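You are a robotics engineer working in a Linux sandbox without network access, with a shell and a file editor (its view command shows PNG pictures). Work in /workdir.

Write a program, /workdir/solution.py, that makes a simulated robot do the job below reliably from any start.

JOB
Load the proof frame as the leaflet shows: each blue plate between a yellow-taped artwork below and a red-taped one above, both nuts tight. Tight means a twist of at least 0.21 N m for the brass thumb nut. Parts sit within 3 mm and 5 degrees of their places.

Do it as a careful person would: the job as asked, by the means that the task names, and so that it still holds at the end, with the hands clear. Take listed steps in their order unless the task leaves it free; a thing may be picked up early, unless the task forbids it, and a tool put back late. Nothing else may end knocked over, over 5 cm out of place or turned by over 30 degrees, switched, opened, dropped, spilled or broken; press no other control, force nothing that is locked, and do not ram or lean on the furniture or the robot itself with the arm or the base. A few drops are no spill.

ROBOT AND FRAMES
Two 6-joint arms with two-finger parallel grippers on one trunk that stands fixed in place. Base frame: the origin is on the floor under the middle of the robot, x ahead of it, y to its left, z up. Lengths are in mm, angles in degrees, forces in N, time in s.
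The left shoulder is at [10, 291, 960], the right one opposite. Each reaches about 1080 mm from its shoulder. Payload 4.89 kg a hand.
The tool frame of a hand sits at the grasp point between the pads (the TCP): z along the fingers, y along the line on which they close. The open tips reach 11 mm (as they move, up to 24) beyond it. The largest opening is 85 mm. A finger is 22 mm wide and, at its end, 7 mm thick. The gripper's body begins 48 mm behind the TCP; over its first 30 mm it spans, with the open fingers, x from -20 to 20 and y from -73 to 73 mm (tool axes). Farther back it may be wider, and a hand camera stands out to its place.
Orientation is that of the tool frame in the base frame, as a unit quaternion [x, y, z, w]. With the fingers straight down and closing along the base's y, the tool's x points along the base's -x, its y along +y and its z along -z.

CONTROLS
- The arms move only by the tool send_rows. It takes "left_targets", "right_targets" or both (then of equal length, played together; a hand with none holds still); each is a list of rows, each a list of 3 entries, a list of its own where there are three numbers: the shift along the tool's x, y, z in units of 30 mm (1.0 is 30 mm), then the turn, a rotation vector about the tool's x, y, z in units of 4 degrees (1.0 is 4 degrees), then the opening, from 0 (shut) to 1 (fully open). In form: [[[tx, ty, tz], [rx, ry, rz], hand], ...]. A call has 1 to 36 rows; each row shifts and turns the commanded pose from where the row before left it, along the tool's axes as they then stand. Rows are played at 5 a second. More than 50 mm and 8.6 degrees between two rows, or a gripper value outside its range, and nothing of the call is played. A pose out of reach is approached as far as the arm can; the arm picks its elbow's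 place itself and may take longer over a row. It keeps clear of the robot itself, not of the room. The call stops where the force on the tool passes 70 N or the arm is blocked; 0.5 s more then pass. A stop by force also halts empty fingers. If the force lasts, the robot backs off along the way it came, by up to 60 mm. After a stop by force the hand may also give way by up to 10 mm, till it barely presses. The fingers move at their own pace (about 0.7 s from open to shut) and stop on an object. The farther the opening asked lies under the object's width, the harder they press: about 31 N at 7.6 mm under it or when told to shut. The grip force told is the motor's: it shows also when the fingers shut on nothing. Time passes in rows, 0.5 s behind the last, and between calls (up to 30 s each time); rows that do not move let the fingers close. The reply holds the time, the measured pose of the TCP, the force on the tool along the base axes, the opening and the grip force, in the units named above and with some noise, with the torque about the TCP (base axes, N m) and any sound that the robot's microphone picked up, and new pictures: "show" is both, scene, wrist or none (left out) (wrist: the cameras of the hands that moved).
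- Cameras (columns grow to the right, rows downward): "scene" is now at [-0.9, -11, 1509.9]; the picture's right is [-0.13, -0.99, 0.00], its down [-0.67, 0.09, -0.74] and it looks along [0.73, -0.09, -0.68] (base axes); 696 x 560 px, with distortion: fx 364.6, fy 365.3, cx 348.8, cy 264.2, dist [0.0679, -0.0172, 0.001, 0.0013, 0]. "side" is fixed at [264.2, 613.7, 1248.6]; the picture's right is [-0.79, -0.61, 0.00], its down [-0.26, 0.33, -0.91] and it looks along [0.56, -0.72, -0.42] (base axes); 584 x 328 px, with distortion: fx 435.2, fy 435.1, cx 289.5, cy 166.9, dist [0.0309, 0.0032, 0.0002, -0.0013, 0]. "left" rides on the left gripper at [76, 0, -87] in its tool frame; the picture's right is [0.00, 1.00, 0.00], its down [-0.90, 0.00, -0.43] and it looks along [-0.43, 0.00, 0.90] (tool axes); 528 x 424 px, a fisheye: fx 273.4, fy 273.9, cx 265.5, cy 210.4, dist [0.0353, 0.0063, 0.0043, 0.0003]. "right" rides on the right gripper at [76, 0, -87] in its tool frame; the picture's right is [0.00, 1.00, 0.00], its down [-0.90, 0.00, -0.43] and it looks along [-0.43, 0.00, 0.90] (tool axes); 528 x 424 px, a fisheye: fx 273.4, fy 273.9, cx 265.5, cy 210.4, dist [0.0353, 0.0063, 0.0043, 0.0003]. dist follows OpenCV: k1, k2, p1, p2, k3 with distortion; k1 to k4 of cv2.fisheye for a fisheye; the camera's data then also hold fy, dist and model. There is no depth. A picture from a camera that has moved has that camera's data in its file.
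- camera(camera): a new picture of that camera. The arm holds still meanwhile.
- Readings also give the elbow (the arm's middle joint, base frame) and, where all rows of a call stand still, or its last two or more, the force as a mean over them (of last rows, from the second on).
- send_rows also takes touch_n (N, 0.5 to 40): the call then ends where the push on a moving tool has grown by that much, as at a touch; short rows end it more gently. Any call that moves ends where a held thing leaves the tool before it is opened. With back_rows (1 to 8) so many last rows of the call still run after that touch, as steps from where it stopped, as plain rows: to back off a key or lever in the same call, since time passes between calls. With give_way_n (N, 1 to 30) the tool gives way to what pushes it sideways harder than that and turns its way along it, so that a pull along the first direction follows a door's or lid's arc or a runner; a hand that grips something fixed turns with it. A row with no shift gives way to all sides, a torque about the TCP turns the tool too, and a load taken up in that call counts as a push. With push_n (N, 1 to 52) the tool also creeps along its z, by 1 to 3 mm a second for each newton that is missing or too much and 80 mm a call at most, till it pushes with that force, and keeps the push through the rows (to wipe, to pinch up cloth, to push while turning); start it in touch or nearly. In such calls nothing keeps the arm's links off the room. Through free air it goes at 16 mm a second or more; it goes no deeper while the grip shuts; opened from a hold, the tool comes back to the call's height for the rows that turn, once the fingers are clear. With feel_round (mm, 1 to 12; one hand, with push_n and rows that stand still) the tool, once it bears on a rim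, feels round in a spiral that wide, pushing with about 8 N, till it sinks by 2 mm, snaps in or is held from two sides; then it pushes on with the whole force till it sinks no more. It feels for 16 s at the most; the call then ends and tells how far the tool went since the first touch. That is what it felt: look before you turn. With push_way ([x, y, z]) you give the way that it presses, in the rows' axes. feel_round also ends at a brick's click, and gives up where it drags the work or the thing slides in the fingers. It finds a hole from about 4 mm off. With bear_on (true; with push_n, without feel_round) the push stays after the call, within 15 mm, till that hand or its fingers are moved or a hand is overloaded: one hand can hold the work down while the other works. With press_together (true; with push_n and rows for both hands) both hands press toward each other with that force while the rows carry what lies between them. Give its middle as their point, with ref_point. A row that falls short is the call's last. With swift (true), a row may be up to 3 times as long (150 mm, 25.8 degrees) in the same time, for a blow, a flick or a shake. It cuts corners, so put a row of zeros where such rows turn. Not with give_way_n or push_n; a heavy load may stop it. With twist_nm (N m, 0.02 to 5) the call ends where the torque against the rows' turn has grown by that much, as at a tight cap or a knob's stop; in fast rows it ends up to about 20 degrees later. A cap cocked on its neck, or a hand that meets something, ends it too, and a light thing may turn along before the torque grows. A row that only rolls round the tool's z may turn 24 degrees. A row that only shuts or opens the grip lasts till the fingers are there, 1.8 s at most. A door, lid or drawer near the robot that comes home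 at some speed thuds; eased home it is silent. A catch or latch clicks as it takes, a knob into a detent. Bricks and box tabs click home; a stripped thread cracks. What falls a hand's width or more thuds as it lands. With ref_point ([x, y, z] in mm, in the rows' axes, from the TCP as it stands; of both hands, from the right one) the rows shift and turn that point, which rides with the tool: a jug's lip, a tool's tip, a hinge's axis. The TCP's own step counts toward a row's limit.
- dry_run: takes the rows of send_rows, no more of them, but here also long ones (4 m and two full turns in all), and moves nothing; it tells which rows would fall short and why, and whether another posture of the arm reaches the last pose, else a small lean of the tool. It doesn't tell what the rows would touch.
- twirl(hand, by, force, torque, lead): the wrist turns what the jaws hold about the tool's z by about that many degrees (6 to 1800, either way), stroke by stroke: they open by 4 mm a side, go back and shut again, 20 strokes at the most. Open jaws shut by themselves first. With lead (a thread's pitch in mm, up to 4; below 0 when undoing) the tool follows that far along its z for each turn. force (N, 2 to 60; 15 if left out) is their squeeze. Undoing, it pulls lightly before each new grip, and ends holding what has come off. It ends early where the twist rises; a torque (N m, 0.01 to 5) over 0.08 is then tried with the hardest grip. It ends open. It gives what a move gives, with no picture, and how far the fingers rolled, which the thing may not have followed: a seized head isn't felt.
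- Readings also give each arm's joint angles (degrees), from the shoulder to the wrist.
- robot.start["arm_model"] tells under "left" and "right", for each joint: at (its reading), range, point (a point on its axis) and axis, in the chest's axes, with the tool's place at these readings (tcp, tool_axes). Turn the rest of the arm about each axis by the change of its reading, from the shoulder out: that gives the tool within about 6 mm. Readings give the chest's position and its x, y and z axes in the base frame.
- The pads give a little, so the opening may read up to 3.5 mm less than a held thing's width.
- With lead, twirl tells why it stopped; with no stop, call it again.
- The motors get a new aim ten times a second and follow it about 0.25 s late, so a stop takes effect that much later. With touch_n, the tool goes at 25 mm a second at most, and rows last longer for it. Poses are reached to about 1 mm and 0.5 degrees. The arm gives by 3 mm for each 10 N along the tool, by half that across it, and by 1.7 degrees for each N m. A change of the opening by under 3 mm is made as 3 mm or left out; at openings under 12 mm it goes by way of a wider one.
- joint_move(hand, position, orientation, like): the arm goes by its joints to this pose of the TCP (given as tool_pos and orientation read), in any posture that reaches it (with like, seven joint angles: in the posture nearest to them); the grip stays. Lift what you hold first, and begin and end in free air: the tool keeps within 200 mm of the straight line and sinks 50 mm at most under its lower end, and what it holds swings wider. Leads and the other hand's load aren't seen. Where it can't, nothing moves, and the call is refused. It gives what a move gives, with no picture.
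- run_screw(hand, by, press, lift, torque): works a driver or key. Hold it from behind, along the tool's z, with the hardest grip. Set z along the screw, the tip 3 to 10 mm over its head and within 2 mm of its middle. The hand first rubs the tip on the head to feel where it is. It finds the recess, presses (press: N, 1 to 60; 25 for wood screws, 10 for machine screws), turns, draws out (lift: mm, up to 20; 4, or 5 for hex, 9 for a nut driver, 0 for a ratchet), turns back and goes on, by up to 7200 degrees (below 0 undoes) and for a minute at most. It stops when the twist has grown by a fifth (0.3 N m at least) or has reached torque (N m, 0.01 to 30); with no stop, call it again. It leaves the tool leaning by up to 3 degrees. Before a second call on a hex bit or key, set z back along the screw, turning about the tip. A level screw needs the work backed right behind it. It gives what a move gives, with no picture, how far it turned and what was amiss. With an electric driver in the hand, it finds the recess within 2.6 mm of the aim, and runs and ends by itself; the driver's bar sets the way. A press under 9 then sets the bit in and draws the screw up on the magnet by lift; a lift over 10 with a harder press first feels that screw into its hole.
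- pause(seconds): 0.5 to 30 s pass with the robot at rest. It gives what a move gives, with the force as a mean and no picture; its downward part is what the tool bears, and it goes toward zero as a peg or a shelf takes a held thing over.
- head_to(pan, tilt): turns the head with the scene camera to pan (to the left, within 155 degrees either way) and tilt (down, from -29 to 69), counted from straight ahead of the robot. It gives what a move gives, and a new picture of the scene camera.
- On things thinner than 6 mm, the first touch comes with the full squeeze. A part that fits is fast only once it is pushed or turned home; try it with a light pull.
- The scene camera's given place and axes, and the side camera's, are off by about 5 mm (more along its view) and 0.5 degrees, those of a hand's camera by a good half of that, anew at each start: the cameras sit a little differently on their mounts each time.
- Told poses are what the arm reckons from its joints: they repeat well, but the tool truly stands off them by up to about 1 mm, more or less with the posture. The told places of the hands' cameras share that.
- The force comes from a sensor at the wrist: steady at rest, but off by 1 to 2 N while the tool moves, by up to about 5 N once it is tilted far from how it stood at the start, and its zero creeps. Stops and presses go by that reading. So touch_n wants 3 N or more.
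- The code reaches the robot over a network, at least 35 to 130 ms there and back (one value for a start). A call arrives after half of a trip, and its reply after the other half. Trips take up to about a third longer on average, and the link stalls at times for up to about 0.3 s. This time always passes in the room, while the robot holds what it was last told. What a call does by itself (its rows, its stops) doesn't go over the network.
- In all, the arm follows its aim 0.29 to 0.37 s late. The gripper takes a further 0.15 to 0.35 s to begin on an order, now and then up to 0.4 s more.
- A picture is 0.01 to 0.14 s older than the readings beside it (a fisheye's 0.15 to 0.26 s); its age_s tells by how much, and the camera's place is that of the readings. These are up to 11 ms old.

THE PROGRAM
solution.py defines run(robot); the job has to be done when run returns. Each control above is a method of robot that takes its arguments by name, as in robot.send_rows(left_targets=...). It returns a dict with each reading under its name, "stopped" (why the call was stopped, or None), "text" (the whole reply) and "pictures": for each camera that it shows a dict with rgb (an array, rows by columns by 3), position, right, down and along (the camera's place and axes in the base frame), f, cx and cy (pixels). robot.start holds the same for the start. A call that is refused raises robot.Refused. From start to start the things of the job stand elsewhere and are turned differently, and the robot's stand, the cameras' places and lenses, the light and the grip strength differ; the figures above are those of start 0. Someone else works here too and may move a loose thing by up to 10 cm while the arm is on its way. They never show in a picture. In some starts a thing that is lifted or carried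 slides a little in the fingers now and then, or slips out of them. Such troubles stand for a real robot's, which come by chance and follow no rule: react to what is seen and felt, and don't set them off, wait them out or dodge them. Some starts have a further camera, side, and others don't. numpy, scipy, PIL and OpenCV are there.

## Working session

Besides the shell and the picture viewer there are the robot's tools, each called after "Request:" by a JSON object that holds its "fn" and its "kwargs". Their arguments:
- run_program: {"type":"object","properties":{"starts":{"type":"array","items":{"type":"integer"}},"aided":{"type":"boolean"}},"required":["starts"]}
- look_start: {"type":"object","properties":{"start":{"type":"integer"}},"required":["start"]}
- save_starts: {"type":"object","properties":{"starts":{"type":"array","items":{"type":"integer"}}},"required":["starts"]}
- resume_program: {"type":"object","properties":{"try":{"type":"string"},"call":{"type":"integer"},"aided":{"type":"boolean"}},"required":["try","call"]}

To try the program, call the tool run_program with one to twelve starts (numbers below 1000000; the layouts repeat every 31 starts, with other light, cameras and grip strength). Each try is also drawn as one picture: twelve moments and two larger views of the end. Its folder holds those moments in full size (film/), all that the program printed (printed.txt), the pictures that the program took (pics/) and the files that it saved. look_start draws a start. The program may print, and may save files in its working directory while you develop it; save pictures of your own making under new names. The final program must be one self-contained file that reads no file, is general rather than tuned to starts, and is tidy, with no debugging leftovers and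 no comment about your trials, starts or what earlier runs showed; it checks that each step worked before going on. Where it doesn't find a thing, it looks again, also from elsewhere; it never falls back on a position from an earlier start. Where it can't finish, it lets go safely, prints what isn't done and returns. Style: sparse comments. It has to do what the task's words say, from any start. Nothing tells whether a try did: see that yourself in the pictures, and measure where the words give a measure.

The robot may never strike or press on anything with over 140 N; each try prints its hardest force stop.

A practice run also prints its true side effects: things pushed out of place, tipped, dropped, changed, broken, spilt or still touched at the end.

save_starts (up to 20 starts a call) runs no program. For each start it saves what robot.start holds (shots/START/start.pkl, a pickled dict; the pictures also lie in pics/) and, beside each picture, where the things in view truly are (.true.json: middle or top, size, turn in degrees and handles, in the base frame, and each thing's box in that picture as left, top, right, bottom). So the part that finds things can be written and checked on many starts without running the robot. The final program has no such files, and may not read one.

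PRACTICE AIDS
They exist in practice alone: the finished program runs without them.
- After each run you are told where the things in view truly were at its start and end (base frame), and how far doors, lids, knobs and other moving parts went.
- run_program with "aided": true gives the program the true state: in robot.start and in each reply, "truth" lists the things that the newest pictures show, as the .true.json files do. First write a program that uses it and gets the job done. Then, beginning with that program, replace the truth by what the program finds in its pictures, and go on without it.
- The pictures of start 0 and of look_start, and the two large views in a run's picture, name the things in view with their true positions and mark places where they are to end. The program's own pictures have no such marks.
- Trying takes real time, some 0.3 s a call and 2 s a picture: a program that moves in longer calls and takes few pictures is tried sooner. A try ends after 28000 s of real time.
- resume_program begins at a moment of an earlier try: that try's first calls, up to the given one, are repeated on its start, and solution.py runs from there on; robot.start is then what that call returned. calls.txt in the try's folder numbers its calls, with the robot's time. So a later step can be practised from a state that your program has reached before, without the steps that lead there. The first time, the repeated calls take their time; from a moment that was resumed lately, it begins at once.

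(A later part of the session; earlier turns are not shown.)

```bash
cd /workdir && cat src/g_job.py
```

```text
# ---------------------------------------------------------------- the job

# The parts' seats on the base, in the order of the leaflet.
SEATS = {'meter': [flat(0, 0, FLOOR)],
         'pin': [flat(x, HOLE_Y, DECK - 16) for x in PIN_HOLES],
         'yellow': [flat(x, 0, DECK) for x in PEDESTALS],
         'blue': [flat(x, 0, DECK + 3) for x in PEDESTALS],
         'red': [flat(x, 0, DECK + 4) for x in PEDESTALS],
         'lid': [flat(0, 0, DECK + 7)],
         'nut': [flat(x, 0, STUD_TOP - 8.5) for x in STUDS]}
# How high above its seat a part may be let go, being well into its holes.
ENGAGED = {'meter': 4, 'pin': 8, 'yellow': 9, 'blue': 9, 'red': 8.5, 'lid': 6, 'nut': 4}
NUT_HOME = DECK + 15.5
PROOF_TWIST, LAST_TWIST = .24, .35
PATIENCE = 30


class Job(Bench):

    def failures(self, tools):
        """How often the hand has failed at about these poses."""
        return sum((norm(tools[:, :3, 3] - T[:3, 3]) < 10) & ((tools[:, :3, :3] * T[:3, :3]).sum((1, 2)) > 2.96)
                   for T in self.failed)

    def fail(self, tool, reason):
        self.failed.append(tool)
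        raise Trouble(reason)

    def best_grasp(self, thing, goals, exact, hands=HANDS, holding=False):
        """The cheapest way to take a thing and set it down at one of the goals, or None."""
        kind, here = thing.kind, self.relief(thing)
        there = self.relief(thing, *LAYERS) if exact and kind in LAYERS else here
        goals, extra = np.array([T for T, _ in goals]), np.array([cost for _, cost in goals])
        if holding:
            tools, holds, openings, base_costs = [self.arm.T], self.arm.hold[None], [None], np.zeros(1)
        else:
            tools, holds, openings, base_costs = grasps(thing, self.arm.level, self.front, self.margin)
            base_costs = base_costs + 40 * self.failures(tools)
        if not len(holds):
            return None
        last_holds = holds if exact or kind in ROUND else tipped(kind, holds, goals[0])
        usable = (last_holds[:, :3, 2] @ goals[:, 2, :3].T).min(1) < -np.cos(np.radians(MOST_LEAN))
        if exact and kind not in ROUND:
            usable &= np.abs(holds[:, 2, 1]) < .1
        best = Grasp(np.inf, *[None] * 5)
        for hand in hands:
            costs = np.where(usable, base_costs, np.inf)
            if not holding:
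                costs += strain(hand, tools, self.wall) + 6 * (hand != self.arm.hand)
            for i in np.argsort(costs):
                width = grip_width(kind, holds[i])
                if costs[i] + extra.min() >= best.cost:
                    break
                cost = costs[i] + (0 if holding else here.crowding(tools[i], openings[i], width))
                if cost >= best.cost:
                    continue
                ends = goals @ last_holds[i]
                totals = cost + extra + strain(hand, ends, self.wall - 6 * holding, 4 - 4 * holding)
                if not exact:
                    totals[(ends[:, 2] @ extremes(round(width)).T).min(1) < self.arm.level - .6 - 2 * holding] = np.inf
                for j in np.argsort(totals):
                    if totals[j] >= best.cost:
                        break
                    total = totals[j] + min(there.crowding(raised(ends[j], excess), width + 10, width) + 15 * excess
                                            for excess in {0, 2 * holding})
                    if total < best.cost:
                        best = Grasp(total, hand, tools[i], holds[i], openings[i], goals[j])
        return best if best.hand else None

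    def to_seat(self, thing, seat, **options):
        if thing.kind not in LAYERS and tilt_of(thing.T) > 1:
            return None
        yaws = range(0, 360, 15) if thing.kind in ROUND else (0,)
        return self.best_grasp(thing, [(self.base.T @ seat @ flat(0, 0, 0, yaw), 0) for yaw in yaws], True, **options)

    def resting_places(self, thing, tilt):
        """Free poses for a thing with its axis at this tilt: on the bench for round parts, raised for flat ones."""
        kind, level = thing.kind, self.arm.level
        racks = [rack.T for rack in self.fixtures if rack.kind == 'rack']
        if kind in LAYERS:
            spots = [T @ flat(x, 0, RAIL_TOP, yaw) @ rolled(kind, tilt)
                     for T in racks for x in range(-105, 106, 15) for yaw in (-90, 90)]
        elif kind == 'lid':
            spots = [stand.T @ flat(0, y, RAIL_TOP, yaw) for stand in self.fixtures if stand.kind == 'stand'
                     for y in (0, -14) for yaw in (0, 180)]
            spots += [T @ flat(x, 0, RAIL_TOP, yaw) for T in racks if T[1, 3] > self.base.T[1, 3]
                      for x in (-110, -90, -65) for yaw in (-90, 90)]
            spots += [self.holder.T @ flat(x, 0, RAIL_TOP, yaw) for x in (-55, 0, 55) for yaw in (0, 180)]
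        else:
            height = SIZE[kind][1 if tilt == 90 else 2] / 2
            axes = [turn([0, 0, yaw])[:, 0] for yaw in (90, 135, -135, -90)] if tilt == 90 else [UP * (1 - tilt / 90)]
            spots = [round_pose(kind, (self.base.T[0, 3] + x, self.base.T[1, 3] + y, level + height), axis)
                     for x in (-145, -115, -85) for y in range(-180, 241, 30) for axis in axes]
        relief = self.relief(thing)
        return [T for T in spots if relief.bears(Thing(kind, T))
                and (self.wanted in (None, thing) or gap_between(Thing(kind, T), self.wanted) > 30)]

    def to_rest(self, thing, seat, rising=False, **options):
        """A way to a free spot from which the thing gets on with a fresh grip.

        If it can, a tumbled round part rises by a quarter turn and a sheet on its face turns over."""
        step = 90 if thing.kind in ROUND else 180
        tilt = step * round(tilt_of(thing.T) / step)
        # Which end of a pin is its point shows only once it lies flat.
        sure = thing.kind != 'pin' or abs(tilt_of(thing.T) - tilt) < 1
        for new_tilt in sorted({max(tilt - step * sure, 0), *[tilt] * (not rising)}):
            spots = self.resting_places(thing, new_tilt)
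            yaws = (0,) if thing.kind not in ROUND else (0, 180) if new_tilt == 90 else range(0, 360, 45)
            for _ in range(8):
                goals = [(T @ flat(0, 0, 0, yaw), .05 * (apart(T, self.base.T @ seat) + apart(T, thing.T)))
                         for T in spots for yaw in yaws]
                grasp = goals and self.best_grasp(thing, goals, False, **options)
                if not grasp:
                    break
                was, thing.T = thing.T, grasp.goal
                onward = self.to_rest(thing, seat, rising=True) if new_tilt else self.to_seat(thing, seat)
                thing.T = was
                if onward:
                    return grasp
                axis = 2 if thing.kind in ROUND else 0
                spots = [T for T in spots if apart(T, grasp.goal) > 40 or T[:3, axis] @ grasp.goal[:3, axis] < .9]
        return None

    def cost_to_take(self, thing, relief):
        """What it costs to take a sheet that lies on the bench."""
        tools, _, openings, costs = grasps(thing, self.arm.level, self.front)
        if len(costs) and relief.leaves_free(thing):
            costs = costs + np.minimum(*(strain(hand, tools, self.wall + 4, 6) for hand in HANDS))
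            for i in np.argsort(costs)[:np.isfinite(costs).sum()]:
                crowding = relief.crowding(tools[i], openings[i], SIZE[thing.kind][1])
                if np.isfinite(crowding):
                    return costs[i] + 2 * crowding
        return np.inf

    def to_push(self, point, way, relief, height):
        """A push at a point on a sheet, or at one of its edge that is at this height above the bench, or None."""
        presses = point[2, 3] > 0
        # It takes two fingertips, set apart, to turn a sheet by pressing on it.
        opening = 34 if presses and abs(yaw_of(inverse(way[0]) @ way[-1])) > 1 else 0
        points = np.array([way[0] @ point @ pose((0 if presses else -7, 0, 0))] + [T @ point for T in way])
        lifts = (height - 3, height - .5, 0) if height > 5 and not presses else (0,)
        for lift, hand in itertools.product(lifts, self.hands()):
            options = points @ pushers(lift)[:, None]
            usable = np.isfinite(strain(hand, options, self.wall)).all(1) & (self.failures(options[:, 0]) == 0)
            for tools in options[usable]:
                if all(np.isfinite(relief.crowding(tool, opening, opening)) for tool in tools[::2]):
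                    return Push(hand, tools, opening, way[-1], lift, presses)
        return None

    def to_slide(self, thing):
        """The first of the pushes that bring a sheet to where it can be taken, or None.

        The thin plate has to overhang the bench's edge for that."""
        level, relief = self.arm.level, self.relief(thing)
        obstacles = np.vstack([P[::7] for other in self.things() if other is not thing and other.T[2, 3] < level + 3
                               for P in top_points(other)])
        obstacles = np.unique((obstacles[:, :2] / 2).round(), axis=0) * 2
        obstacles = np.c_[obstacles, np.full(len(obstacles), level)]
        low = max(self.front + 22, self.holder.T[0, 3] - 60), self.wall - 150
        high = self.holder.T[0, 3] + 360, self.wall + 690
        order, visited = itertools.count(), set()
        lying = face_up(thing.kind, thing.T)
        queue = [(0, 0, 0, None, None, [flat(*lying[:2, 3], level, yaw_of(lying))])]
        best, least = None, np.inf
        while queue and queue[0][0] < least and len(visited) < 600:
            _, _, cost, first, point, way = heapq.heappop(queue)
            T = way[-1]
            cell = *(T[:2, 3] // 8), yaw_of(T) % 180 // 8
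            if point is not None:
                height = 0 if first else (lying @ point)[2, 3] - level
                push = cell not in visited and self.to_push(point, way, relief, height)
                if not push:
                    continue
                first = first or push
                total = cost + self.cost_to_take(Thing(thing.kind, T), relief)
                if total < least:
                    best, least = first, total
            visited.add(cell)
            moves = list(slides(T, obstacles))
            if not first and tilt_of(lying) < 25:
                spots = apply(inverse(T) @ lying, [(*spot, SIZE[thing.kind][2]) for spot in DRAG_SPOTS])
                spots[:, 2] = np.maximum(spots[:, 2], SIZE[thing.kind][2])
                spins = DRAG_SPINS if tilt_of(lying) < 3 else (0,)
                moves += drags(T, spots[spots[:, 2] < spots[0, 2] + 2], spins, obstacles)
            for point, way in moves:
                T, presses = way[-1], point[2, 3] > 0
                onward = cost + 30 + 1.5 * len(way) + presses * (60 if thing.kind == 'blue' else -15)
                tips_off = presses and (T @ point)[0, 3] < low[0]
                if (T[:2, 3] > low).all() and (T[:2, 3] < high).all() and not tips_off:
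                    left = 1.5 * (T[0, 3] - low[0]) + 60 * abs(T[1, 0]) if thing.kind == 'blue' else 45
                    heapq.heappush(queue, (onward + left, next(order), onward, first, point, way))
        return best

    def to_rails(self, thing):
        """The drag that draws a flat part away from the far end of its rails, or None.

        The finger presses on the near edge, which levels a part that has tipped over that end."""
        T = flat(*thing.T[:2, 3], self.arm.level + RAIL_TOP, yaw_of(thing.T))
        if thing.kind in ROUND or abs(T[0, 0]) > .25 or not -6 < (face_up(thing.kind, thing.T) - T)[2, 3] < 3:
            return None
        for rails in self.fixtures:
            x, y = (T - rails.T)[:2, 3]
            if -40 < x - RAIL_END.get(rails.kind, np.inf) < 18 and abs(y) < 30:
                spot = apply(T, (-y / T[1, 0], 0, SIZE[thing.kind][2])) - (24, 0, 0)
                way = [shifted(T, (-length, 0, 0)) for length in range(0, 29, 4)]
                return self.to_push(inverse(T) @ flat(*spot, 180), way, self.relief(thing), 0)
        return None

    def plan(self, thing, seat):
        """A grasp for the thing, a push if it has to be slid first, or None."""
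        if any(covers(other, thing) for other in self.loose):
            return None
        draw = self.to_rails(thing)
        if draw and abs(thing.T[0, 2]) > .15:
            return draw
        slidable = thing.kind in LAYERS and underside(thing) < self.arm.level + 4
        ways = [self.to_seat, self.to_rest] if thing.kind == self.stage else [self.to_rest]
        # A sheet that is pinched off the bench sits too shallow in the jaws to be seated well.
        for way in ways[::-1] if slidable and tilt_of(thing.T) < 3 else ways:
            grasp = way(thing, seat)
            if grasp:
                return grasp
        if slidable and thing.kind == 'blue' and np.isinf(self.front):
            self.find_front()
            return self.plan(thing, seat)
        return self.to_slide(thing) if slidable else draw

    def in_the_way(self, thing, seat):
        """The loose part that has to go before the thing can be taken."""
        near = [other for other in self.loose if other is not thing and gap_between(other, thing) < 40]
        for other in sorted(near, key=lambda other: (not covers(other, thing), gap_between(other, thing))):
            self.loose.remove(other)
            helps = covers(other, thing) or self.plan(thing, seat)
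            self.loose.append(other)
            if helps:
                return other
        self.margin = 0
        raise Trouble(f'there is no safe way to take the {NAME[thing.kind]}')

    def inspect(self, thing, plan):
        """Measures a thing from close by, with the hand that is to take it."""
        self.use(plan.hand if plan else self.nearest_hand(thing.T[:3, 3]))
        kind = thing.kind
        if self.in_holder(thing):
            self.check_holder(self.close_view(thing, plan))
            return
        tumbled = kind == 'pin' or kind in ROUND and tilt_of(thing.T) > 1
        if not (not tumbled and self.look_square(thing, plan) or kind in ROUND and self.look_round(thing)):
            self.loose.remove(thing)
            raise Trouble(f'the {NAME[kind]} is not where it was')
        for twin in self.known(kind):
            if twin is not thing and norm(middle_of(twin) - middle_of(thing)) < .4 * SIZE[kind][1]:
                self.loose.remove(twin)

    def close_view(self, thing, plan):
        if not isinstance(plan, Grasp):
            return self.look_from(thing.T[:3, 3] + (-20, 0, 130), most_lean=30)
        self.travel(raised(plan.tool, 65), plan.opening)
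        return self.arm.look()

    def look_square(self, thing, plan):
        """Measures a flat part, or a round one that stands. False if it is not there."""
        kind, level = thing.kind, self.arm.level
        if kind == 'lid':
            views = [self.look_from(apply(thing.T, (x, 0, 0)) + (-25, 0, 115), most_lean=30) for x in (-110, 110)]
            if not self.check_base(views):
< truncated lines 269-313 >
...))

    def pinch_off_bench(self, thing, grasp):
        """Closes the jaws with the lower fingertip gliding on the bench."""
        arm, width = self.arm, grip_width(thing.kind, grasp.hold)

        def at(T, opening):
            opening = max(opening, width)
            T = nudge(T, [0, 0, tip_length(width) - tip_length(opening), 0, 0, 0])
            return raised(T, abs(T[2, 1]) * (opening - width) / 2)

        start = at(grasp.tool, grasp.opening)
        self.touch_bench(start)
        end = shifted(grasp.tool, (arm.aim - start)[:3, 3] + .5 * UP)
        openings = np.repeat(np.arange(grasp.opening, max(width - 7, 0), -3.2), 3)
        arm.play([at(end, opening) for opening in openings], openings)
        if thing.kind in LAYERS and arm.opening < width - 3:
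            self.fail(grasp.tool, f'the grip missed the {NAME[thing.kind]}')

    def stand_up(self, thing, grasp):
        """Closes the jaws toward the low edge of a leaning part."""
        foot = thing.T[:3, 1] * (1, 1, 0) * -np.sign(thing.T[2, 1]) * SIZE[thing.kind][1] / 2
        shares = np.repeat(np.linspace(0, 1, 8), 3)
        self.arm.play([shifted(self.arm.aim, s * foot) for s in shares], grasp.opening + shares * (16 - grasp.opening))

    def approach(self, thing, seat):
        """Looks at a thing, and slides it if need be, till there is a grasp for it. None if there is no way."""
        looked_with = None
        for _ in range(25):
            plan = self.plan(thing, seat)
            if looked_with and not plan:
                break
            if plan and plan.hand == looked_with:
                if isinstance(plan, Grasp):
                    return plan
                self.push(thing, plan)
            self.inspect(thing, plan)
            looked_with = self.arm.hand
        return None

    def take(self, thing, grasp):
        """Grips a thing and lifts it."""
        arm, width = self.use(grasp.hand), grip_width(thing.kind, grasp.hold)
        self.travel(raised(grasp.tool, CLEAR_LIFT), grasp.opening)
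        self.loose.remove(thing)
        self.margin, unloaded = MARGIN, arm.force
        lowest = apply(grasp.tool, gripper_points(round(width)))[:, 2].min()
        if lowest < arm.level + 1.5 and grasp.tool[0, 3] > self.front:
            self.pinch_off_bench(thing, grasp)
        else:
            self.descend(grasp.tool)
        if by_faces(thing.kind, grasp.hold):
            self.stand_up(thing, grasp)
        arm.grip(0, 5)
        if not arm.grips(width):
            self.fail(grasp.tool, f'the grip missed the {NAME[thing.kind]}')
        # The jaws centre the thing; along them it stays where it was.
        slip = (inverse(grasp.tool) @ arm.T)[:3, 3] * [1, 0, 1]
        arm.held, arm.hold = thing, grasp.hold @ pose(slip)
        gripped = arm.aim
        lifted = arm.play([raised(gripped, 15)] * 3, touch_n=12)
        if arm.keeps_hold() and not (lifted and (unloaded - arm.force)[2] < (6 if thing.kind == 'lid' else 4)):
            arm.feel(gripped)
            arm.held = None
            self.fail(grasp.tool, f'what the fingers grip is too heavy for a {NAME[thing.kind]}')
        self.follow(raised(arm.aim, 15), rest=2)
        self.check_hold()

    def check_hold(self):
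        """Measures how the held thing lies in the fingers. Returns the picture."""
        arm, kind = self.arm, self.arm.held.kind
        if not arm.keeps_hold():
            raise Trouble(f'the {NAME[kind]} slipped out')
        view = arm.look()
        if kind in LAYERS and arm.holds_flat():
            T, share = max((refit([view], kind, arm.carried(), reaches) for reaches in ((8, 4, 2), (30, 16, 8, 4, 2))),
                           key=lambda f: f[1])
            if share > .55:
                arm.hold = inverse(T) @ arm.T
        return view

    def release(self):
        arm = self.arm
        thing, thing.T = arm.held, arm.carried()
        arm.grip(arm.opening + 10, 5)
        arm.held = None
        self.loose.append(thing)
        self.follow(raised(arm.aim, 65), rest=2)

    def set_aside(self, seat):
        arm = self.arm
        grasp = self.to_rest(arm.held, seat, hands=[arm.hand], holding=True)
        if not grasp:
            raise Trouble(f'there is no room for the {NAME[arm.held.kind]}')
        thing = arm.held
        tool = grasp.goal @ (arm.hold if thing.kind in ROUND else tipped(thing.kind, arm.hold[None], grasp.goal)[0])
        self.travel(raised(tool, CLEAR_LIFT))
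        arm.feel(raised(tool, -20 if arm.hold[2, 2] > .3 and thing.kind in LAYERS else -10), 4, 2)
        if by_faces(thing.kind, arm.hold):
            across = (grasp.goal - tool)[:3, 3] @ grasp.goal[:3, 1] * grasp.goal[:3, 1]
            shares = np.repeat(np.linspace(0, 1, 8), 2)
            arm.play([shifted(arm.aim, s * (across + 12 * UP)) for s in shares], 16 + 60 * shares)
        self.release()
        thing.T = grasp.goal

    def insert(self, seat, grasp):
        """Lowers the held thing into its seat. False if it does not go in."""
        arm, kind = self.arm, self.arm.held.kind
        seat = inverse(self.base.T) @ grasp.goal

        def goal():
            return self.base.T @ seat @ arm.hold

        def height():
            return (arm.T - goal())[2, 3]

        self.travel(raised(goal(), CLEAR_LIFT))
        for spiral in (3.5, 6, 10):
            # The lid hides the base, which was measured just before.
            if not self.check_base([self.check_hold()]) and kind != 'lid':
                self.find_base()
                self.travel(raised(goal(), CLEAR_LIFT))
            if not self.to_seat(arm.held, seat, hands=[arm.hand], holding=True):
                return False
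            self.follow(raised(goal(), 29), rest=2)
            arm.feel(raised(goal(), -3), 4.5, 2)
            if height() > (ENGAGED[kind] if kind in LAYERS else 2):
                arm.press(9, feel_round=spiral)
            if height() < ENGAGED[kind] and arm.keeps_hold():
                return True
            self.follow(raised(arm.aim, CLEAR_LIFT - height()))
            self.follow(raised(goal(), CLEAR_LIFT), rest=2)
        return False

    def shows_seated(self, view, thing, seat):
        """Whether a picture shows a part down in its seat."""
        kind, place = thing.kind, self.base.T @ seat
        if kind == 'pin':
            return is_filled(view, raised(place, 16))
        T, share = fit([view], place, OUTLINE['lid'], (0, 1, 2, 4, 5)) if kind == 'lid' else refit([view], kind, place)
        if share < .5:
            return False
        thing.T, error = T, inverse(place) @ T
        ends = apply(error, [(x * SIZE[kind][0], 0, 0) for x in (-.43, .43)])
        # The lid's dark ends hardly show against the base, but it only comes down with the studs in its holes.
        return norm(error[:2, 3]) < (9 if kind == 'lid' else 2.5) and ends[:, 2].max() < 5.5

    def seat_views(self, kind, seat):
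        p = apply(self.base.T, seat[:3, 3])
        if kind == 'lid':
            return (self.look_from(p + offset) for offset in ((-50, 0, 155), (-80, 0, 140), (-20, 0, 170)))
        return (self.look_from(p + 105 * UP, yaw, most_lean=30) for yaw in (0, -60, 60))

    def lies_right(self, thing, seat):
        """Looks at a part that has just been let go, from several sides if need be."""
        views = itertools.chain([] if thing.kind == 'lid' else [self.arm.look()], self.seat_views(thing.kind, seat))
        return any(self.shows_seated(view, thing, seat) for view in views)

    def fell_home(self, kind, seat):
        """Whether a part that was lost above its seat has dropped into it."""
        thing = Thing(kind, self.base.T @ seat)
        if norm((self.last_seen - thing.T[:3, 3])[:2]) > 12:
            return False
        return sum(self.shows_seated(view, thing, seat) for view in self.seat_views(kind, seat)) >= 2

    def open_seats(self, kind):
        filled = [seat for other, seat in self.seated if other == kind]
        return [seat for seat in SEATS[kind] if all(apart(seat, other) > 1 for other in filled)]

    def bring(self, kind):
        """Brings one part to its seat, or a step nearer to it."""
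        seats = self.open_seats(kind)
        if len(self.known(kind)) < len(seats):
            for seat in seats:
                if self.fell_home(kind, seat):
                    self.seated.append((kind, seat))
                    return
            self.sweep(kind)
        end = max if self.arm.hand == 'left' else min
        strays = [thing for thing in self.known(kind) if not self.in_holder(thing)]
        thing = end(strays or self.known(kind), key=lambda thing: thing.T[1, 3])
        seat = end(seats, key=lambda seat: (self.base.T @ seat)[1, 3])
        self.wanted, self.last_seen = thing, thing.T[:3, 3]
        for _ in range(3):
            grasp = self.approach(thing, seat)
            if grasp:
                break
            thing = self.in_the_way(thing, seat)
            seat = self.open_seats(thing.kind)[0]
        else:
            raise Trouble(f'there is no way to get at the {NAME[kind]}')
        self.take(thing, grasp)
        grasp = thing.kind == kind and self.to_seat(thing, seat, hands=[self.arm.hand], holding=True)
        if not grasp:
            self.set_aside(seat)
            return
        if not self.insert(seat, grasp):
            raise Trouble(f'the {NAME[kind]} does not go into its seat')
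        self.release()
        if not self.lies_right(thing, seat):
            raise Trouble(f'the {NAME[kind]} is not in its seat')
        self.loose.remove(thing)
        self.seated.append((kind, seat))
        self.failed.clear()

    def recover(self):
        """Frees the hand after a trouble and looks round afresh."""
        arm = self.arm
        if arm.keeps_hold():
            self.set_aside(self.open_seats(arm.held.kind)[0])
        else:
            if arm.held:
                self.last_seen = arm.carried()[:3, 3]
            arm.held = None
            if arm.asked < arm.opening - 2 or arm.opening < 5:
                arm.grip(arm.opening + 10, 5)
        self.find_base()
        self.scan(self.look_from(np.r_[self.last_seen[:2] + (-40, 0), arm.level + 210], most_lean=10), self.stage)

    def attempt(self, step, *arguments):
        """Runs a step. After a trouble it puts things in order for the next attempt, and returns False."""
        for action in (functools.partial(step, *arguments), self.recover):
            try:
                action()
                return action != self.recover
            except (Trouble, self.robot.Refused) as trouble:
                print(f'Trying again: {trouble}')
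        return False

    def load(self):
        for self.stage in SEATS:
            self.last_seen = self.base.T[:3, 3] - (100, 0, 0)
            patience = len(SEATS[self.stage]) + PATIENCE
            while self.open_seats(self.stage):
                if patience <= 0:
                    raise Trouble(f'a {NAME[self.stage]} would not go into its seat')
                patience -= 1 if self.attempt(self.bring, self.stage) else 2
        for _ in range(PATIENCE // 2):
            for seat in self.slack_nuts()[:1]:
                self.attempt(self.tighten, seat)

    def slack_nuts(self):
        slack = [seat for seat in SEATS['nut'] if all(apart(seat, other) > 1 for other in self.tight)]
        return sorted(slack, key=lambda seat: apart(self.base.T @ seat, self.arm.T))

    def left_to_do(self):
        parts = [f'{len(self.open_seats(kind))} x {NAME[kind]}' for kind in SEATS if self.open_seats(kind)]
        return parts + [f'tightening {len(self.slack_nuts())} x thumb nut'] * bool(self.slack_nuts())

    def nut_home(self, seat):
        return self.base.T @ flat(*seat[:2, 3], NUT_HOME)

    def over_nut(self, seat):
        """The hand, and its most upright pose, for turning a nut that is home."""
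        p = apply(self.nut_home(seat), (0, 0, 4.5 + tip_length(SIZE['nut'][1])))
        for lean in range(12):
            for hand in self.hands():
                back = (SHOULDER[hand] - p)[:2]
                T = nudge(hand_pose(p - 18 * UP, 0, lean * back / norm(back)), [0, 0, -18, 0, 0, 0])
                if spare_reach(hand, T, 20) > 3:
                    return hand, T
        raise Trouble('a stud is out of reach')

    def nut_gap(self, seat):
        """How far a nut is seen to stand above its home."""
        self.travel(raised(self.over_nut(seat)[1], 50), 44)
        view = self.arm.look()
        self.check_base([view])
        T, share = fit([view], raised(self.nut_home(seat), 4), OUTLINE['nut'], (2,))
        if share < .25:
            raise Trouble('a thumb nut is not seen on its stud')
        return np.clip((T - self.nut_home(seat))[2, 3], 0, 8)

    def tighten(self, seat):
        """Runs a nut down and proves its twist."""
        arm = self.use(self.over_nut(seat)[0])
        gap = self.nut_gap(seat)
        home = self.over_nut(seat)[1]
        self.follow(raised(home, gap + 20), rest=1)
        self.descend(raised(home, gap))
        for _ in range(6):
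            arm.command('twirl', hand=arm.hand, by=1080, lead=1.25, torque=.2)
            arm.asked = arm.opening
            T = raised(home, max((arm.T - home)[2, 3], 0))
            if (arm.stopped or (T - home)[2, 3] < 1) and self.wrench(T, PROOF_TWIST):
                self.wrench(T, LAST_TWIST)
                break
        else:
            raise Trouble('a thumb nut does not get tight')
        if self.nut_gap(seat) > 3:
            raise Trouble('a thumb nut has stuck above the lid')
        self.tight.append(seat)

    def wrench(self, T, twist):
        """Turns a nut slowly with the hardest grip. True if it bore the twist."""
        arm = self.arm
        arm.move(nudge(T, [0, 0, 0, 0, 0, -20]), rest=1)
        unloaded = arm.moment
        arm.grip(0, 6)
        if not arm.grips(SIZE['nut'][1]):
            raise Trouble('a thumb nut is not on its stud')
        twist += np.clip((arm.moment - unloaded) @ T[:3, 2], -.1, .1)
        slipped = arm.play([nudge(arm.aim, [0, 0, 0, 0, 0, 2 * k]) for k in range(1, 36)], twist_nm=float(twist))
        arm.grip(44, 5)
        return not slipped

    def clear(self):
        """Lets go of whatever is held and takes the hands away."""
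        arm = self.arm
        with contextlib.suppress(Trouble, self.robot.Refused):
            if arm.held:
                self.set_aside(self.open_seats(arm.held.kind)[0])
        with contextlib.suppress(Trouble, self.robot.Refused):
            if arm.held:
                arm.feel(raised(arm.aim, arm.level - 5 - arm.lowest(arm.aim)))
                self.release()
            self.travel(PARKED[arm.hand], 85)


def run(robot):
    job = Job(robot)
    try:
        job.survey()
        job.load()
    except (Trouble, robot.Refused) as trouble:
        print(f'Stopped: {trouble}')
    job.clear()
    to_do = job.left_to_do()
    print('Not done: ' + ', '.join(to_do) if to_do else 'The frame is loaded and both nuts are tight.')
```

```bash
cd /workdir && sed -n 262,320p src/g_job.py
```

```text
    def look_square(self, thing, plan):
        """Measures a flat part, or a round one that stands. False if it is not there."""
        kind, level = thing.kind, self.arm.level
        if kind == 'lid':
            views = [self.look_from(apply(thing.T, (x, 0, 0)) + (-25, 0, 115), most_lean=30) for x in (-110, 110)]
            if not self.check_base(views):
                self.find_base()
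        else:
            views = [self.close_view(thing, plan)]
        T, share = refit(views, kind, thing.T)
        if max(abs(thing.T[2, 1]), abs(T[2, 1])) > .15 or kind not in ROUND and share < .7:
            length = SIZE[kind][0]
            views += [self.look_from(thing.T[:3, 3] + (0, side * length / 4, 110), -90 * side) for side in (1, -1)]
            T, share = refit(views, kind, thing.T)
        if share < (.8 if kind in ROUND else .7):
            rests = [(thing.T[2, 3] - level, 0)] + fallen(kind)
            starts = [T for view in views[-2:]
                      for T, _ in find(view, kind, level, thing.T[:2, 3], 30, 2, .5, rests=rests)]
            T, share = max([(T, share)] + [refit(views, kind, T) for T in starts], key=lambda f: f[1])
        if share < (.8 if kind in ROUND else .45 if kind == 'lid' else .6):
            return False
        if kind == 'lid':
            on_rails = tilt_of(T) < 2 and abs(T[2, 3] - level - RAIL_TOP) < 3
            T = facing_its_holes(views, self.on_rails(views, T) if on_rails else T)
        thing.T = T
        return True

    def descend(self, T):
        if self.arm.feel(T, 5, 4):
            self.fail(T, 'something is in the way of the fingers')

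    def touch_bench(self, T):
        """Sets the fingertips down on the bench, which they should meet at the tool pose T."""
        self.descend(raised(T, 4))
        if not self.arm.feel(raised(T, -5), 3, 1):
            self.fail(T, 'the bench is not felt where it should be')

    def push(self, thing, push):
        arm = self.use(push.hand)
        self.failed.append(push.tools[0])
        self.travel(raised(push.tools[0], CLEAR_LIFT), push.opening)
        if push.lift:
            self.descend(push.tools[0])
        else:
            self.touch_bench(push.tools[0])
        glide = (arm.T - push.tools[0])[2, 3] - .5
        way = [raised(T, glide) for T in push.tools]
        options = {'push_n': 5, 'push_way': list(-arm.aim[2, :3])} if push.presses else {'touch_n': 12}
        arm.play(arm.path(way[:1] * 2 + way + way[-1:], 7.5, 5.), **options)
        thing.T = push.goal @ rolled(thing.kind, 180 * (thing.T[2, 2] < 0))
        self.follow(raised(arm.aim, CLEAR_LIFT))

    def pinch_off_bench(self, thing, grasp):
        """Closes the jaws with the lower fingertip gliding on the bench."""
        arm, width = self.arm, grip_width(thing.kind, grasp.hold)

        def at(T, opening):
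            opening = max(opening, width)
```

```bash
cd /workdir && cat src/e_plan.py
```

```text
# ---------------------------------------------------------------- choosing grasps

# For sheets and for the lid: where along their length they may be taken, and the tips' heights above their underside.
PLACES = (-58, -45, -30, -15, -7, 0, 7, 15, 30, 45, 58), (-8, 0, 8)
TIP_HEIGHTS = (-6, -3, -1, .6), (-4, -1, 3.5)
# For round parts: where along their axis they may be pinched, and where on the pads (sideways, and in from the tip).
PINCHES = {'pin': (25, 17, 8), 'meter': (17, 10.5, 6), 'nut': (10, 7.5)}
PAD_SPOTS = [(0, 6), (0, 4), (0, 2.5), (-4, 3.5), (4, 3.5), (-8, 2.7), (8, 2.7), (-9.3, 4), (9.3, 4)]
LEANS = np.unique(np.outer((-1, 1), (0, 2, 4, 6, 9, 12, 16, 20, 25, 30, 35, 40, 45, 50, 55)))
MOST_LEAN = 62.
CLEAR_LIFT = 35.
MARGIN = 2
CAMERA = np.array(list(itertools.product((35, 100), (-22, 22), (-120, -72))), float)
Grasp = collections.namedtuple('Grasp', 'cost hand tool hold opening goal')


def block_points(blocks):
    """Points all over the blocks' faces."""
    points = []
    for corners in blocks:
        cube = corners.reshape(2, 2, 2, 3)
        counts = [int(norm(np.diff(cube, axis=axis)).max() / 8) + 2 for axis in range(3)]
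        grid = np.einsum('ia,jb,kc,abcd->ijkd', *(np.linspace([1, 0], [0, 1], n) for n in counts), cube)
        skin = np.ones(counts, bool)
        skin[1:-1, 1:-1, 1:-1] = False
        points.append(grid[skin])
    return np.vstack(points)


@functools.cache
def gripper_points(opening):
    return block_points(gripper_blocks(opening) + [CAMERA])


@functools.cache
def extremes(opening):
    """The corners of the hand, as homogeneous points."""
    return np.array([(*p, 1) for block in gripper_blocks(opening) + [CAMERA] for p in block])


def top_points(thing):
    """Points on the upper faces of a thing, the highest last."""
    points = []
    for x0, x1, y0, y1, _, z in SOLID[thing.kind]:
        slices = z if tilt_of(thing.T) < 1 else np.arange(0, z + .1, .7) if thing.kind in ROUND else (0, z)
        P = np.stack(np.meshgrid(np.arange(x0, x1 + .1, .7), np.arange(y0, y1 + .1, .7), slices), -1).reshape(-1, 3)
        P = apply(thing.T, P[norm(P[:, :2]) <= x1] if thing.kind in ROUND else P)
        points.append(P[np.argsort(P[:, 2])])
    return points


def underside(thing):
    return thing.blocks()[0][:, 2].min()


def covers(upper, thing):
    """Whether a flat part lies over a thing."""
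    if upper is thing or upper.kind in ROUND:
        return False
    T = face_up(upper.kind, upper.T)
    P = apply(inverse(T), block_points(thing.blocks()))
    gaps = -P[:, 2:] / max(T[2, 2], .1)
    above = np.abs(P + gaps * T[2, :3])[:, :2] < np.divide(SIZE[upper.kind][:2], 2) + 1
    return (above & (gaps > 2)).all(1).any()


def gap_between(thing, other):
    return cdist(*(block_points(t.blocks())[:, :2] for t in (thing, other))).min()


class Relief:
    """The heights of things on a millimetre grid, widened by a tight and by a roomy margin."""

    def __init__(self, things, level, front=0, margin=MARGIN):
        self.level, self.margin = level, margin
        top = np.zeros((1400, 1800), np.float32)
        top[int(max(front, 0)):] = level - 1.6
        for P in itertools.chain(*map(top_points, things)):
            cells = self.cells(P)
            top[cells] = np.maximum(top[cells], P[:, 2])
        self.tight, self.roomy = (cv2.dilate(top, cv2.getStructuringElement(cv2.MORPH_ELLIPSE, (2 * r + 1,) * 2))
                                  for r in (margin, 7))

    @staticmethod
    def cells(P):
        return tuple(np.clip(P[:, :2] + [.5, 1000.5], 0, [1399, 1799]).astype(int).T)

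    def crowding(self, tool, opening, width):
        """The cost of having the hand here, with the jaws anywhere from width to opening."""
        P = apply(tool, np.vstack([gripper_points(round(opening)), gripper_points(round(width))]))
        cells = self.cells(P)
        if (P[:, 2] - self.tight[cells]).min() < self.margin - 1 or apply(tool, CAMERA)[:, 2].min() < self.level + 8:
            return np.inf
        return 15. * ((P[:, 2] - self.roomy[cells]).min() < 1)

    def guesses(self, kind, centre, extent, step=2.):
        """Middles and axes of a round part for all the ways in which it might rest around centre."""
        _, width, height = SIZE[kind]
        ranges = (np.arange(c - e, c + e + .1, step) for c, e in zip(centre, np.broadcast_to(extent, 2)))
        places = np.stack(np.meshgrid(*ranges, 0), -1).reshape(-1, 3)

        def floor(offset):
            return np.maximum(self.tight[self.cells(places + offset)], self.level)

        def guess(z, axis):
            return np.stack([np.c_[places[:, :2], z], np.broadcast_to(axis, places.shape)], 1)

        guesses = [guess(floor(0) + height / 2, axis) for axis in [UP] + [-UP] * (kind != 'pin')]
        for yaw in range(0, 180, 10):
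            axis = turn([0, 0, yaw])[0]
            low, high = (floor(s * height * axis) for s in (-.45, .45))
            pitch = np.arcsin(np.clip((high - low) / height, -1, 1))
            leaning = np.outer(np.cos(pitch), axis) + np.outer(np.sin(pitch), UP)
            guesses += [guess(floor(0) + width / 2, axis), guess((low + high + width) / 2, leaning)[np.abs(pitch) > .1]]
        return np.vstack(guesses)

    def lift_to_clear(self, P):
        return (np.maximum(self.roomy[self.cells(P)], self.level + RAIL_TOP) - P[:, 2]).max()

    def bears(self, thing):
        """Whether the thing's place is free."""
        return all(self.roomy[self.cells(P)].max() < underside(thing) + 2 for P in top_points(thing))

    def leaves_free(self, thing):
        return self.tight[self.cells(block_points(thing.blocks()))].max() < self.level


def strain(hand, tools, wall, margin=3):
    """The cost of these tool poses for the arm, infinite where it can't take them."""
    spare = np.minimum(spare_reach(hand, tools), spare_reach(hand, tools, CLEAR_LIFT))
    roll = np.abs(np.degrees(np.arctan2(-tools[..., 1, 0], -tools[..., 0, 0])))
    lean = np.degrees(np.arccos(np.clip(-tools[..., 2, 2], -1, 1)))
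    possible = ((spare > margin) & (wrist_of(tools)[..., 1] > wall) & (roll < 135)
                & (lean < MOST_LEAN) & (tools[..., 0, 2] > -.62))
    return np.where(possible, .04 * roll + .15 * np.maximum(20 - spare, 0) + 1.5 * np.maximum(lean - 50, 0), np.inf)


def combinations(*ranges):
    return (a.ravel().astype(float) for a in np.meshgrid(*ranges))


def poses(positions, rotations):
    T = np.tile(np.eye(4), (len(positions), 1, 1))
    T[:, :3, :3], T[:, :3, 3] = rotations, positions
    return T


def euler(axes, *angles):
    return Rotation.from_euler(axes, np.stack(angles, -1), degrees=True).as_matrix()


def lean_cost(lean, R):
    """Leaning costs more with the camera on the low side."""
    return np.abs(lean) * np.where(R[:, 2, 0] < -.01, 1.3, 1)


def grasps(thing, level, front, margin=MARGIN):
    """Ways to take a thing: tool poses, the same in the thing's frame once gripped, openings and costs."""
    if thing.kind in ROUND:
        return round_grasps(thing, level)
    return [np.concatenate(parts) for parts in zip(edge_grasps(thing, level, front, margin), face_grasps(thing))]


def round_grasps(thing, level):
    kind, T = thing.kind, thing.T
    _, width, height = SIZE[kind]
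    axis = T[:3, 2]
    heading = np.degrees(np.arctan2(axis[1], axis[0])) * (tilt_of(T) > 1)
    yaw, lean, spot, pinch, play = combinations(range(0, 360, 15), LEANS, range(len(PAD_SPOTS)), PINCHES[kind], (17, 9))
    x, depth = np.array(PAD_SPOTS)[spot.astype(int)].T
    R = euler('ZY', heading + yaw, lean) @ DOWN
    closing = R[:, :, 1]
    by_ends = (np.abs(closing @ axis) > .99) & (pinch == height / 2) & (abs(axis[2]) < .1)
    span = np.where(by_ends, height, width)
    middle = T[:3, 3] + np.outer(pinch, axis)
    tools = poses(middle - R[:, :, 0] * x[:, None] - R[:, :, 2] * (tip_length(span) - depth)[:, None], R)

    # Closing jaws square the part up.
    z = np.where(by_ends[:, None], axis, axis - closing * (closing @ axis)[:, None]) + 1e-9 * UP
    z /= norm(z)[:, None]
    y = np.where(by_ends[:, None], T[:3, 1], closing)
    gripped = poses(middle - z * pinch[:, None], np.stack([np.cross(y, z), y, z], 2))

    corner = middle[:, 2] + depth * R[:, 2, 2] - 11 * np.abs(R[:, 2, 0]) - x * R[:, 2, 0]
    keep = (by_ends | (np.abs(closing @ axis) < .2) & (np.abs(x) < 9)) & (corner > level - .5)
    cost = (lean_cost(lean, R) + 2 * (6 - depth) + 1.8 * np.abs(x) + 6 * (play < 10) + 30 * by_ends
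            + 2 * (pinch != PINCHES[kind][0]))
    return tools[keep], np.linalg.inv(gripped[keep]) @ tools[keep], (span + play)[keep], cost[keep]


def edge_grasps(thing, level, front, margin):
    kind, T = thing.kind, face_up(thing.kind, thing.T)
    _, width, height = SIZE[kind]
    roll = np.degrees(np.arctan2(T[2, 1], T[2, 2]))
    skews, places, plays = (-25, -12, 0, 12, 25), PLACES[kind == 'lid'], (14, 7)
    if kind == 'lid':
        skews, leans, askew, plays = (0,), np.arange(-33, 34, 3), 25, (14, 7, 4)
    elif T[2, 3] < level + 2:
        skews, leans, askew = (0,), np.zeros(1), 10
    else:
        leans, askew = np.arange(-32, 33, 4), 10 if T[2, 3] - abs(T[2, 1]) * width / 2 < level + 3 else 20
    leans = leans[(np.abs(leans - roll) < askew) & (np.abs(leans - roll / 2) < abs(roll) / 2 + 10)]
    flip, skew, lean, along, side, depth, play = combinations((0, 180), skews, leans, places, LEANS[2:-2],
                                                              TIP_HEIGHTS[kind == 'lid'], plays)
    sense, mismatch = np.cos(np.radians(flip)), roll - lean
    R = euler('ZXY', yaw_of(T) + flip + skew, lean * sense, side) @ DOWN

    span = width * np.cos(np.radians(mismatch)) + height * np.abs(np.sin(np.radians(mismatch)))
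    tip = tip_length(span)
    fingers = np.outer(span, (-.5, .5))
    corners = R[:, 2, 1:2] * fingers + (R[:, 2, 2] * tip - 11 * np.abs(R[:, 2, 0]))[:, None]
    middle = apply(T, np.stack([along, 0 * along, 0 * along + height / 2], 1))
    edges = middle[:, 2:] - T[2, 2] * height / 2 + T[2, 1] * np.outer(sense, (-.5, .5)) * width
    overhangs = middle[:, 0] + 40 * np.abs(R[:, 0, 1]) + 15 < front
    lowest = np.where(overhangs, 0, level) - corners.min(1) + 7 * np.abs(R[:, 2, 1])
    z = np.maximum((edges + depth[:, None] - corners).min(1), lowest)
    overlap = (edges + T[2, 2] * height - corners - z[:, None]).min(1)

    # The strip of the pads that meets the thing is centred on its middle.
    across = np.linspace(-11, 11, 23)
    deep = ((middle[:, 2] - z)[:, None] - R[:, 2, :1] * across) / R[:, 2, 2:]
    meets = deep <= np.maximum(tip, deep.min(1))[:, None]
    x, d = ((meets * a).sum(1) / meets.sum(1) for a in (across, deep))
    tools = poses(middle - R[:, :, 0] * x[:, None] - R[:, :, 2] * d[:, None], R)
    tools[:, 2, 3] = z

    # Closing jaws square up a skewed sheet, and roll the thick lid parallel to themselves if it nearly is.
    yields = (kind == 'lid') * (np.abs(mismatch) < 10) * mismatch
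    settle = turn(np.outer(yields, T[:3, 0]) - np.outer(skew, UP))
    settled = poses(middle, settle) @ poses(tools[:, :3, 3] - middle, R)

    slant = np.radians(np.abs(skew))
    openings = span / np.cos(slant) + np.where(np.abs(side) < 15, 22, 9) * np.tan(slant) + play
    cost = (lean_cost(side, R) + 2 * np.abs(lean) + 2 * np.abs(mismatch) + .4 * np.abs(along) + 1.5 * np.abs(skew)
            + 2 * (depth - depth.min(initial=0)) + 40 * (depth > -2) * (kind != 'lid')
            + 6 * (play < 10) + 20 * (play < 5) + 30 * np.maximum(2.5 - overlap, 0))
    # A skewed sheet must meet the pads' whole width, or it wedges under their tips.
    square = (skew == 0) | (overlap - 22 * np.abs(R[:, 2, 0]) > 1.8)
    # To topple over, a sheet has to hang from its upper end.
    hangs = (thing.T[2, 2] > 0) | (np.abs(side) < 35) | (along * sense * np.sign(side) >= 30)
    keep = (overlap > .8 + margin / 2) & square & hangs & (openings <= 85)
    return tools[keep], inverse(thing.T) @ settled[keep], openings[keep], cost[keep]


def face_grasps(thing):
    """Ways to stand a steeply leaning part up on its low edge and take it by its faces."""
    T, (_, width, height) = thing.T, SIZE[thing.kind]
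    rise = abs(T[2, 1]) * width / 2
    depths = (20, 13, 7) if rise > 16 else ()
    flip, along, side, depth = combinations((0, 180), PLACES[thing.kind == 'lid'], LEANS[np.abs(LEANS) <= 20], depths)
    R = euler('ZY', yaw_of(T) + flip, side) @ DOWN
    opening = np.abs(T[2, 2:0:-1]) @ (width, height) + 9
    tips = middle_of(thing) + np.outer(along, T[:3, 0]) + np.outer(rise - depth, UP)
    tools = poses(tips - R[:, :, 2] * tip_length(opening), R)
    pitch = -np.degrees(np.arcsin(T[2, 0]))
    upright = euler('ZYX', yaw_of(T), pitch, 90 * np.sign(T[2, 1])) if depths else np.eye(3)
    stood = pose(middle_of(thing) + (width / 2 - rise) * UP, upright) @ pose((0, 0, -height / 2))
    return tools, inverse(stood) @ tools, opening + 0 * side, 80 + 2 * np.abs(side) + .4 * np.abs(along) - depth


def tipped(kind, holds, goal):
    """The tool poses, relative to the goal, from which a flat part settles there once it is let go.

    The jaws stay level if they can, with the part resting on a long edge. To turn over, it stands on its end."""
    flip = inverse(goal) @ face_up(kind, goal)
    holds = flip @ holds
    x, y, z = holds[:, :3, 2].T
    roll = np.clip(np.degrees(np.arctan2(y, -z)), -65, 65)
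    angles = np.where(z[:, None] > .3, np.outer(np.sign(x), (0, 80, 0)), np.outer(roll, (-1, 0, 0)))
    pivots = np.cross(np.sign(angles), UP) * SIZE[kind] / 2
    return flip @ poses(pivots, turn(angles)) @ poses(-pivots, np.eye(3)) @ holds


# ---------------------------------------------------------------- sliding sheets over the bench

# Where a sheet may be pushed: poses on its edges, with x pointing inward.
PUSH_POINTS = [flat(x, 28, 0, -90) for x in (-58, -30, 0, 30, 58)] + [flat(70, y, 0, 180) for y in (-18, 0, 18)]
PUSH_POINTS += [flat(0, 0, 0, 180) @ point for point in PUSH_POINTS]
DRAG_SPOTS = list(itertools.product((0, -25, 25, -48, 48), (0, -16, 16)))
DRAG_SPINS = (0, .45, -.45)
RAIL_END = {'rack': 140., 'stand': 42.}
Push = collections.namedtuple('Push', 'hand tools opening goal lift presses')


def give(T, point, obstacles, step=5., radius=50.):
    """The least motion by which a sheet yields to a step of the finger without entering an obstacle, or None."""
    P = apply(inverse(T), obstacles)[:, :2]
    gaps = np.abs(P) - (70, 28)
    gap = gaps.max(1)
    near = (gap > -3) & (gap < 8)
    normals = np.vstack([(-np.sign(P) * (gaps == gap[:, None]))[near], point[:2, 0]])
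    P = np.vstack([P[near], point[:2, 3]])
    arms = (P[:, 0] * normals[:, 1] - P[:, 1] * normals[:, 0]) / radius
    E = np.vstack([normals.T, arms, np.r_[np.minimum(-gap[near], 0), step] / step])
    rest = E @ nnls(E, np.array([0, 0, 0, 1.]))[0] - (0, 0, 0, 1)
    if rest[3] > -.25:
        return None
    x, y, spin = -rest[:3] / rest[3] * step
    return T @ flat(x, y, 0, np.degrees(spin / radius))


def slides(T, obstacles):
    """The ways in which one push can slide a sheet: the point pushed and the sheet's poses."""
    obstacles = obstacles[norm(obstacles - T[:3, 3]) < 160]
    for point in PUSH_POINTS:
        way = [T]
        while len(way) < 15 and abs(wrap(yaw_of(way[-1]) - yaw_of(T))) < 40:
            way.append(give(way[-1], point, obstacles))
            if way[-1] is None:
                break
            if len(way) % 3 == 0:
                yield point, list(way)


def drags(T, spots, spins, obstacles):
    """The same for fingertips that press on one of the spots and draw the sheet along, turning it as it goes."""
    def overlap(T):
        return (np.abs(apply(inverse(T), obstacles)[:, :2]) < (71, 29)).all(1).sum()

    for heading, spin in itertools.product(range(0, 360, 30), spins):
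        way = (shifted(T, turn([0, 0, heading]) @ (length, 0, 0)) @ flat(0, 0, 0, np.clip(spin * length, -30, 30))
               for length in range(0, 121, 5))
        way = list(itertools.takewhile(lambda later: overlap(later) <= overlap(T), way))
        for count, spot in itertools.product(range(4, len(way) + 1, 2), spots):
            yield flat(*spot, 180 - yaw_of(way[count - 1])), way[:count]


@functools.cache
def pushers(lift):
    """Poses of the shut fingers at a point that they push. On the bench they lean, so that their sharp edge leads."""
    tools = []
    for lean, swing, flip in itertools.product((4, 22) if lift else (22, 30, 38, 48), (0, -20, 20, -40, 40), (0, 180)):
        tool = hand_pose((0, 0, 0), swing + flip, lean * turn([0, 0, swing])[:2, 0])
        edge = apply(tool, (11 * np.sign(-tool[2, 0]), 0, tip_length(0)))
        tools.append(shifted(tool, -edge - (1 + 7 * abs(np.sin(np.radians(swing))), 0, -lift)))
    return np.array(tools)
```

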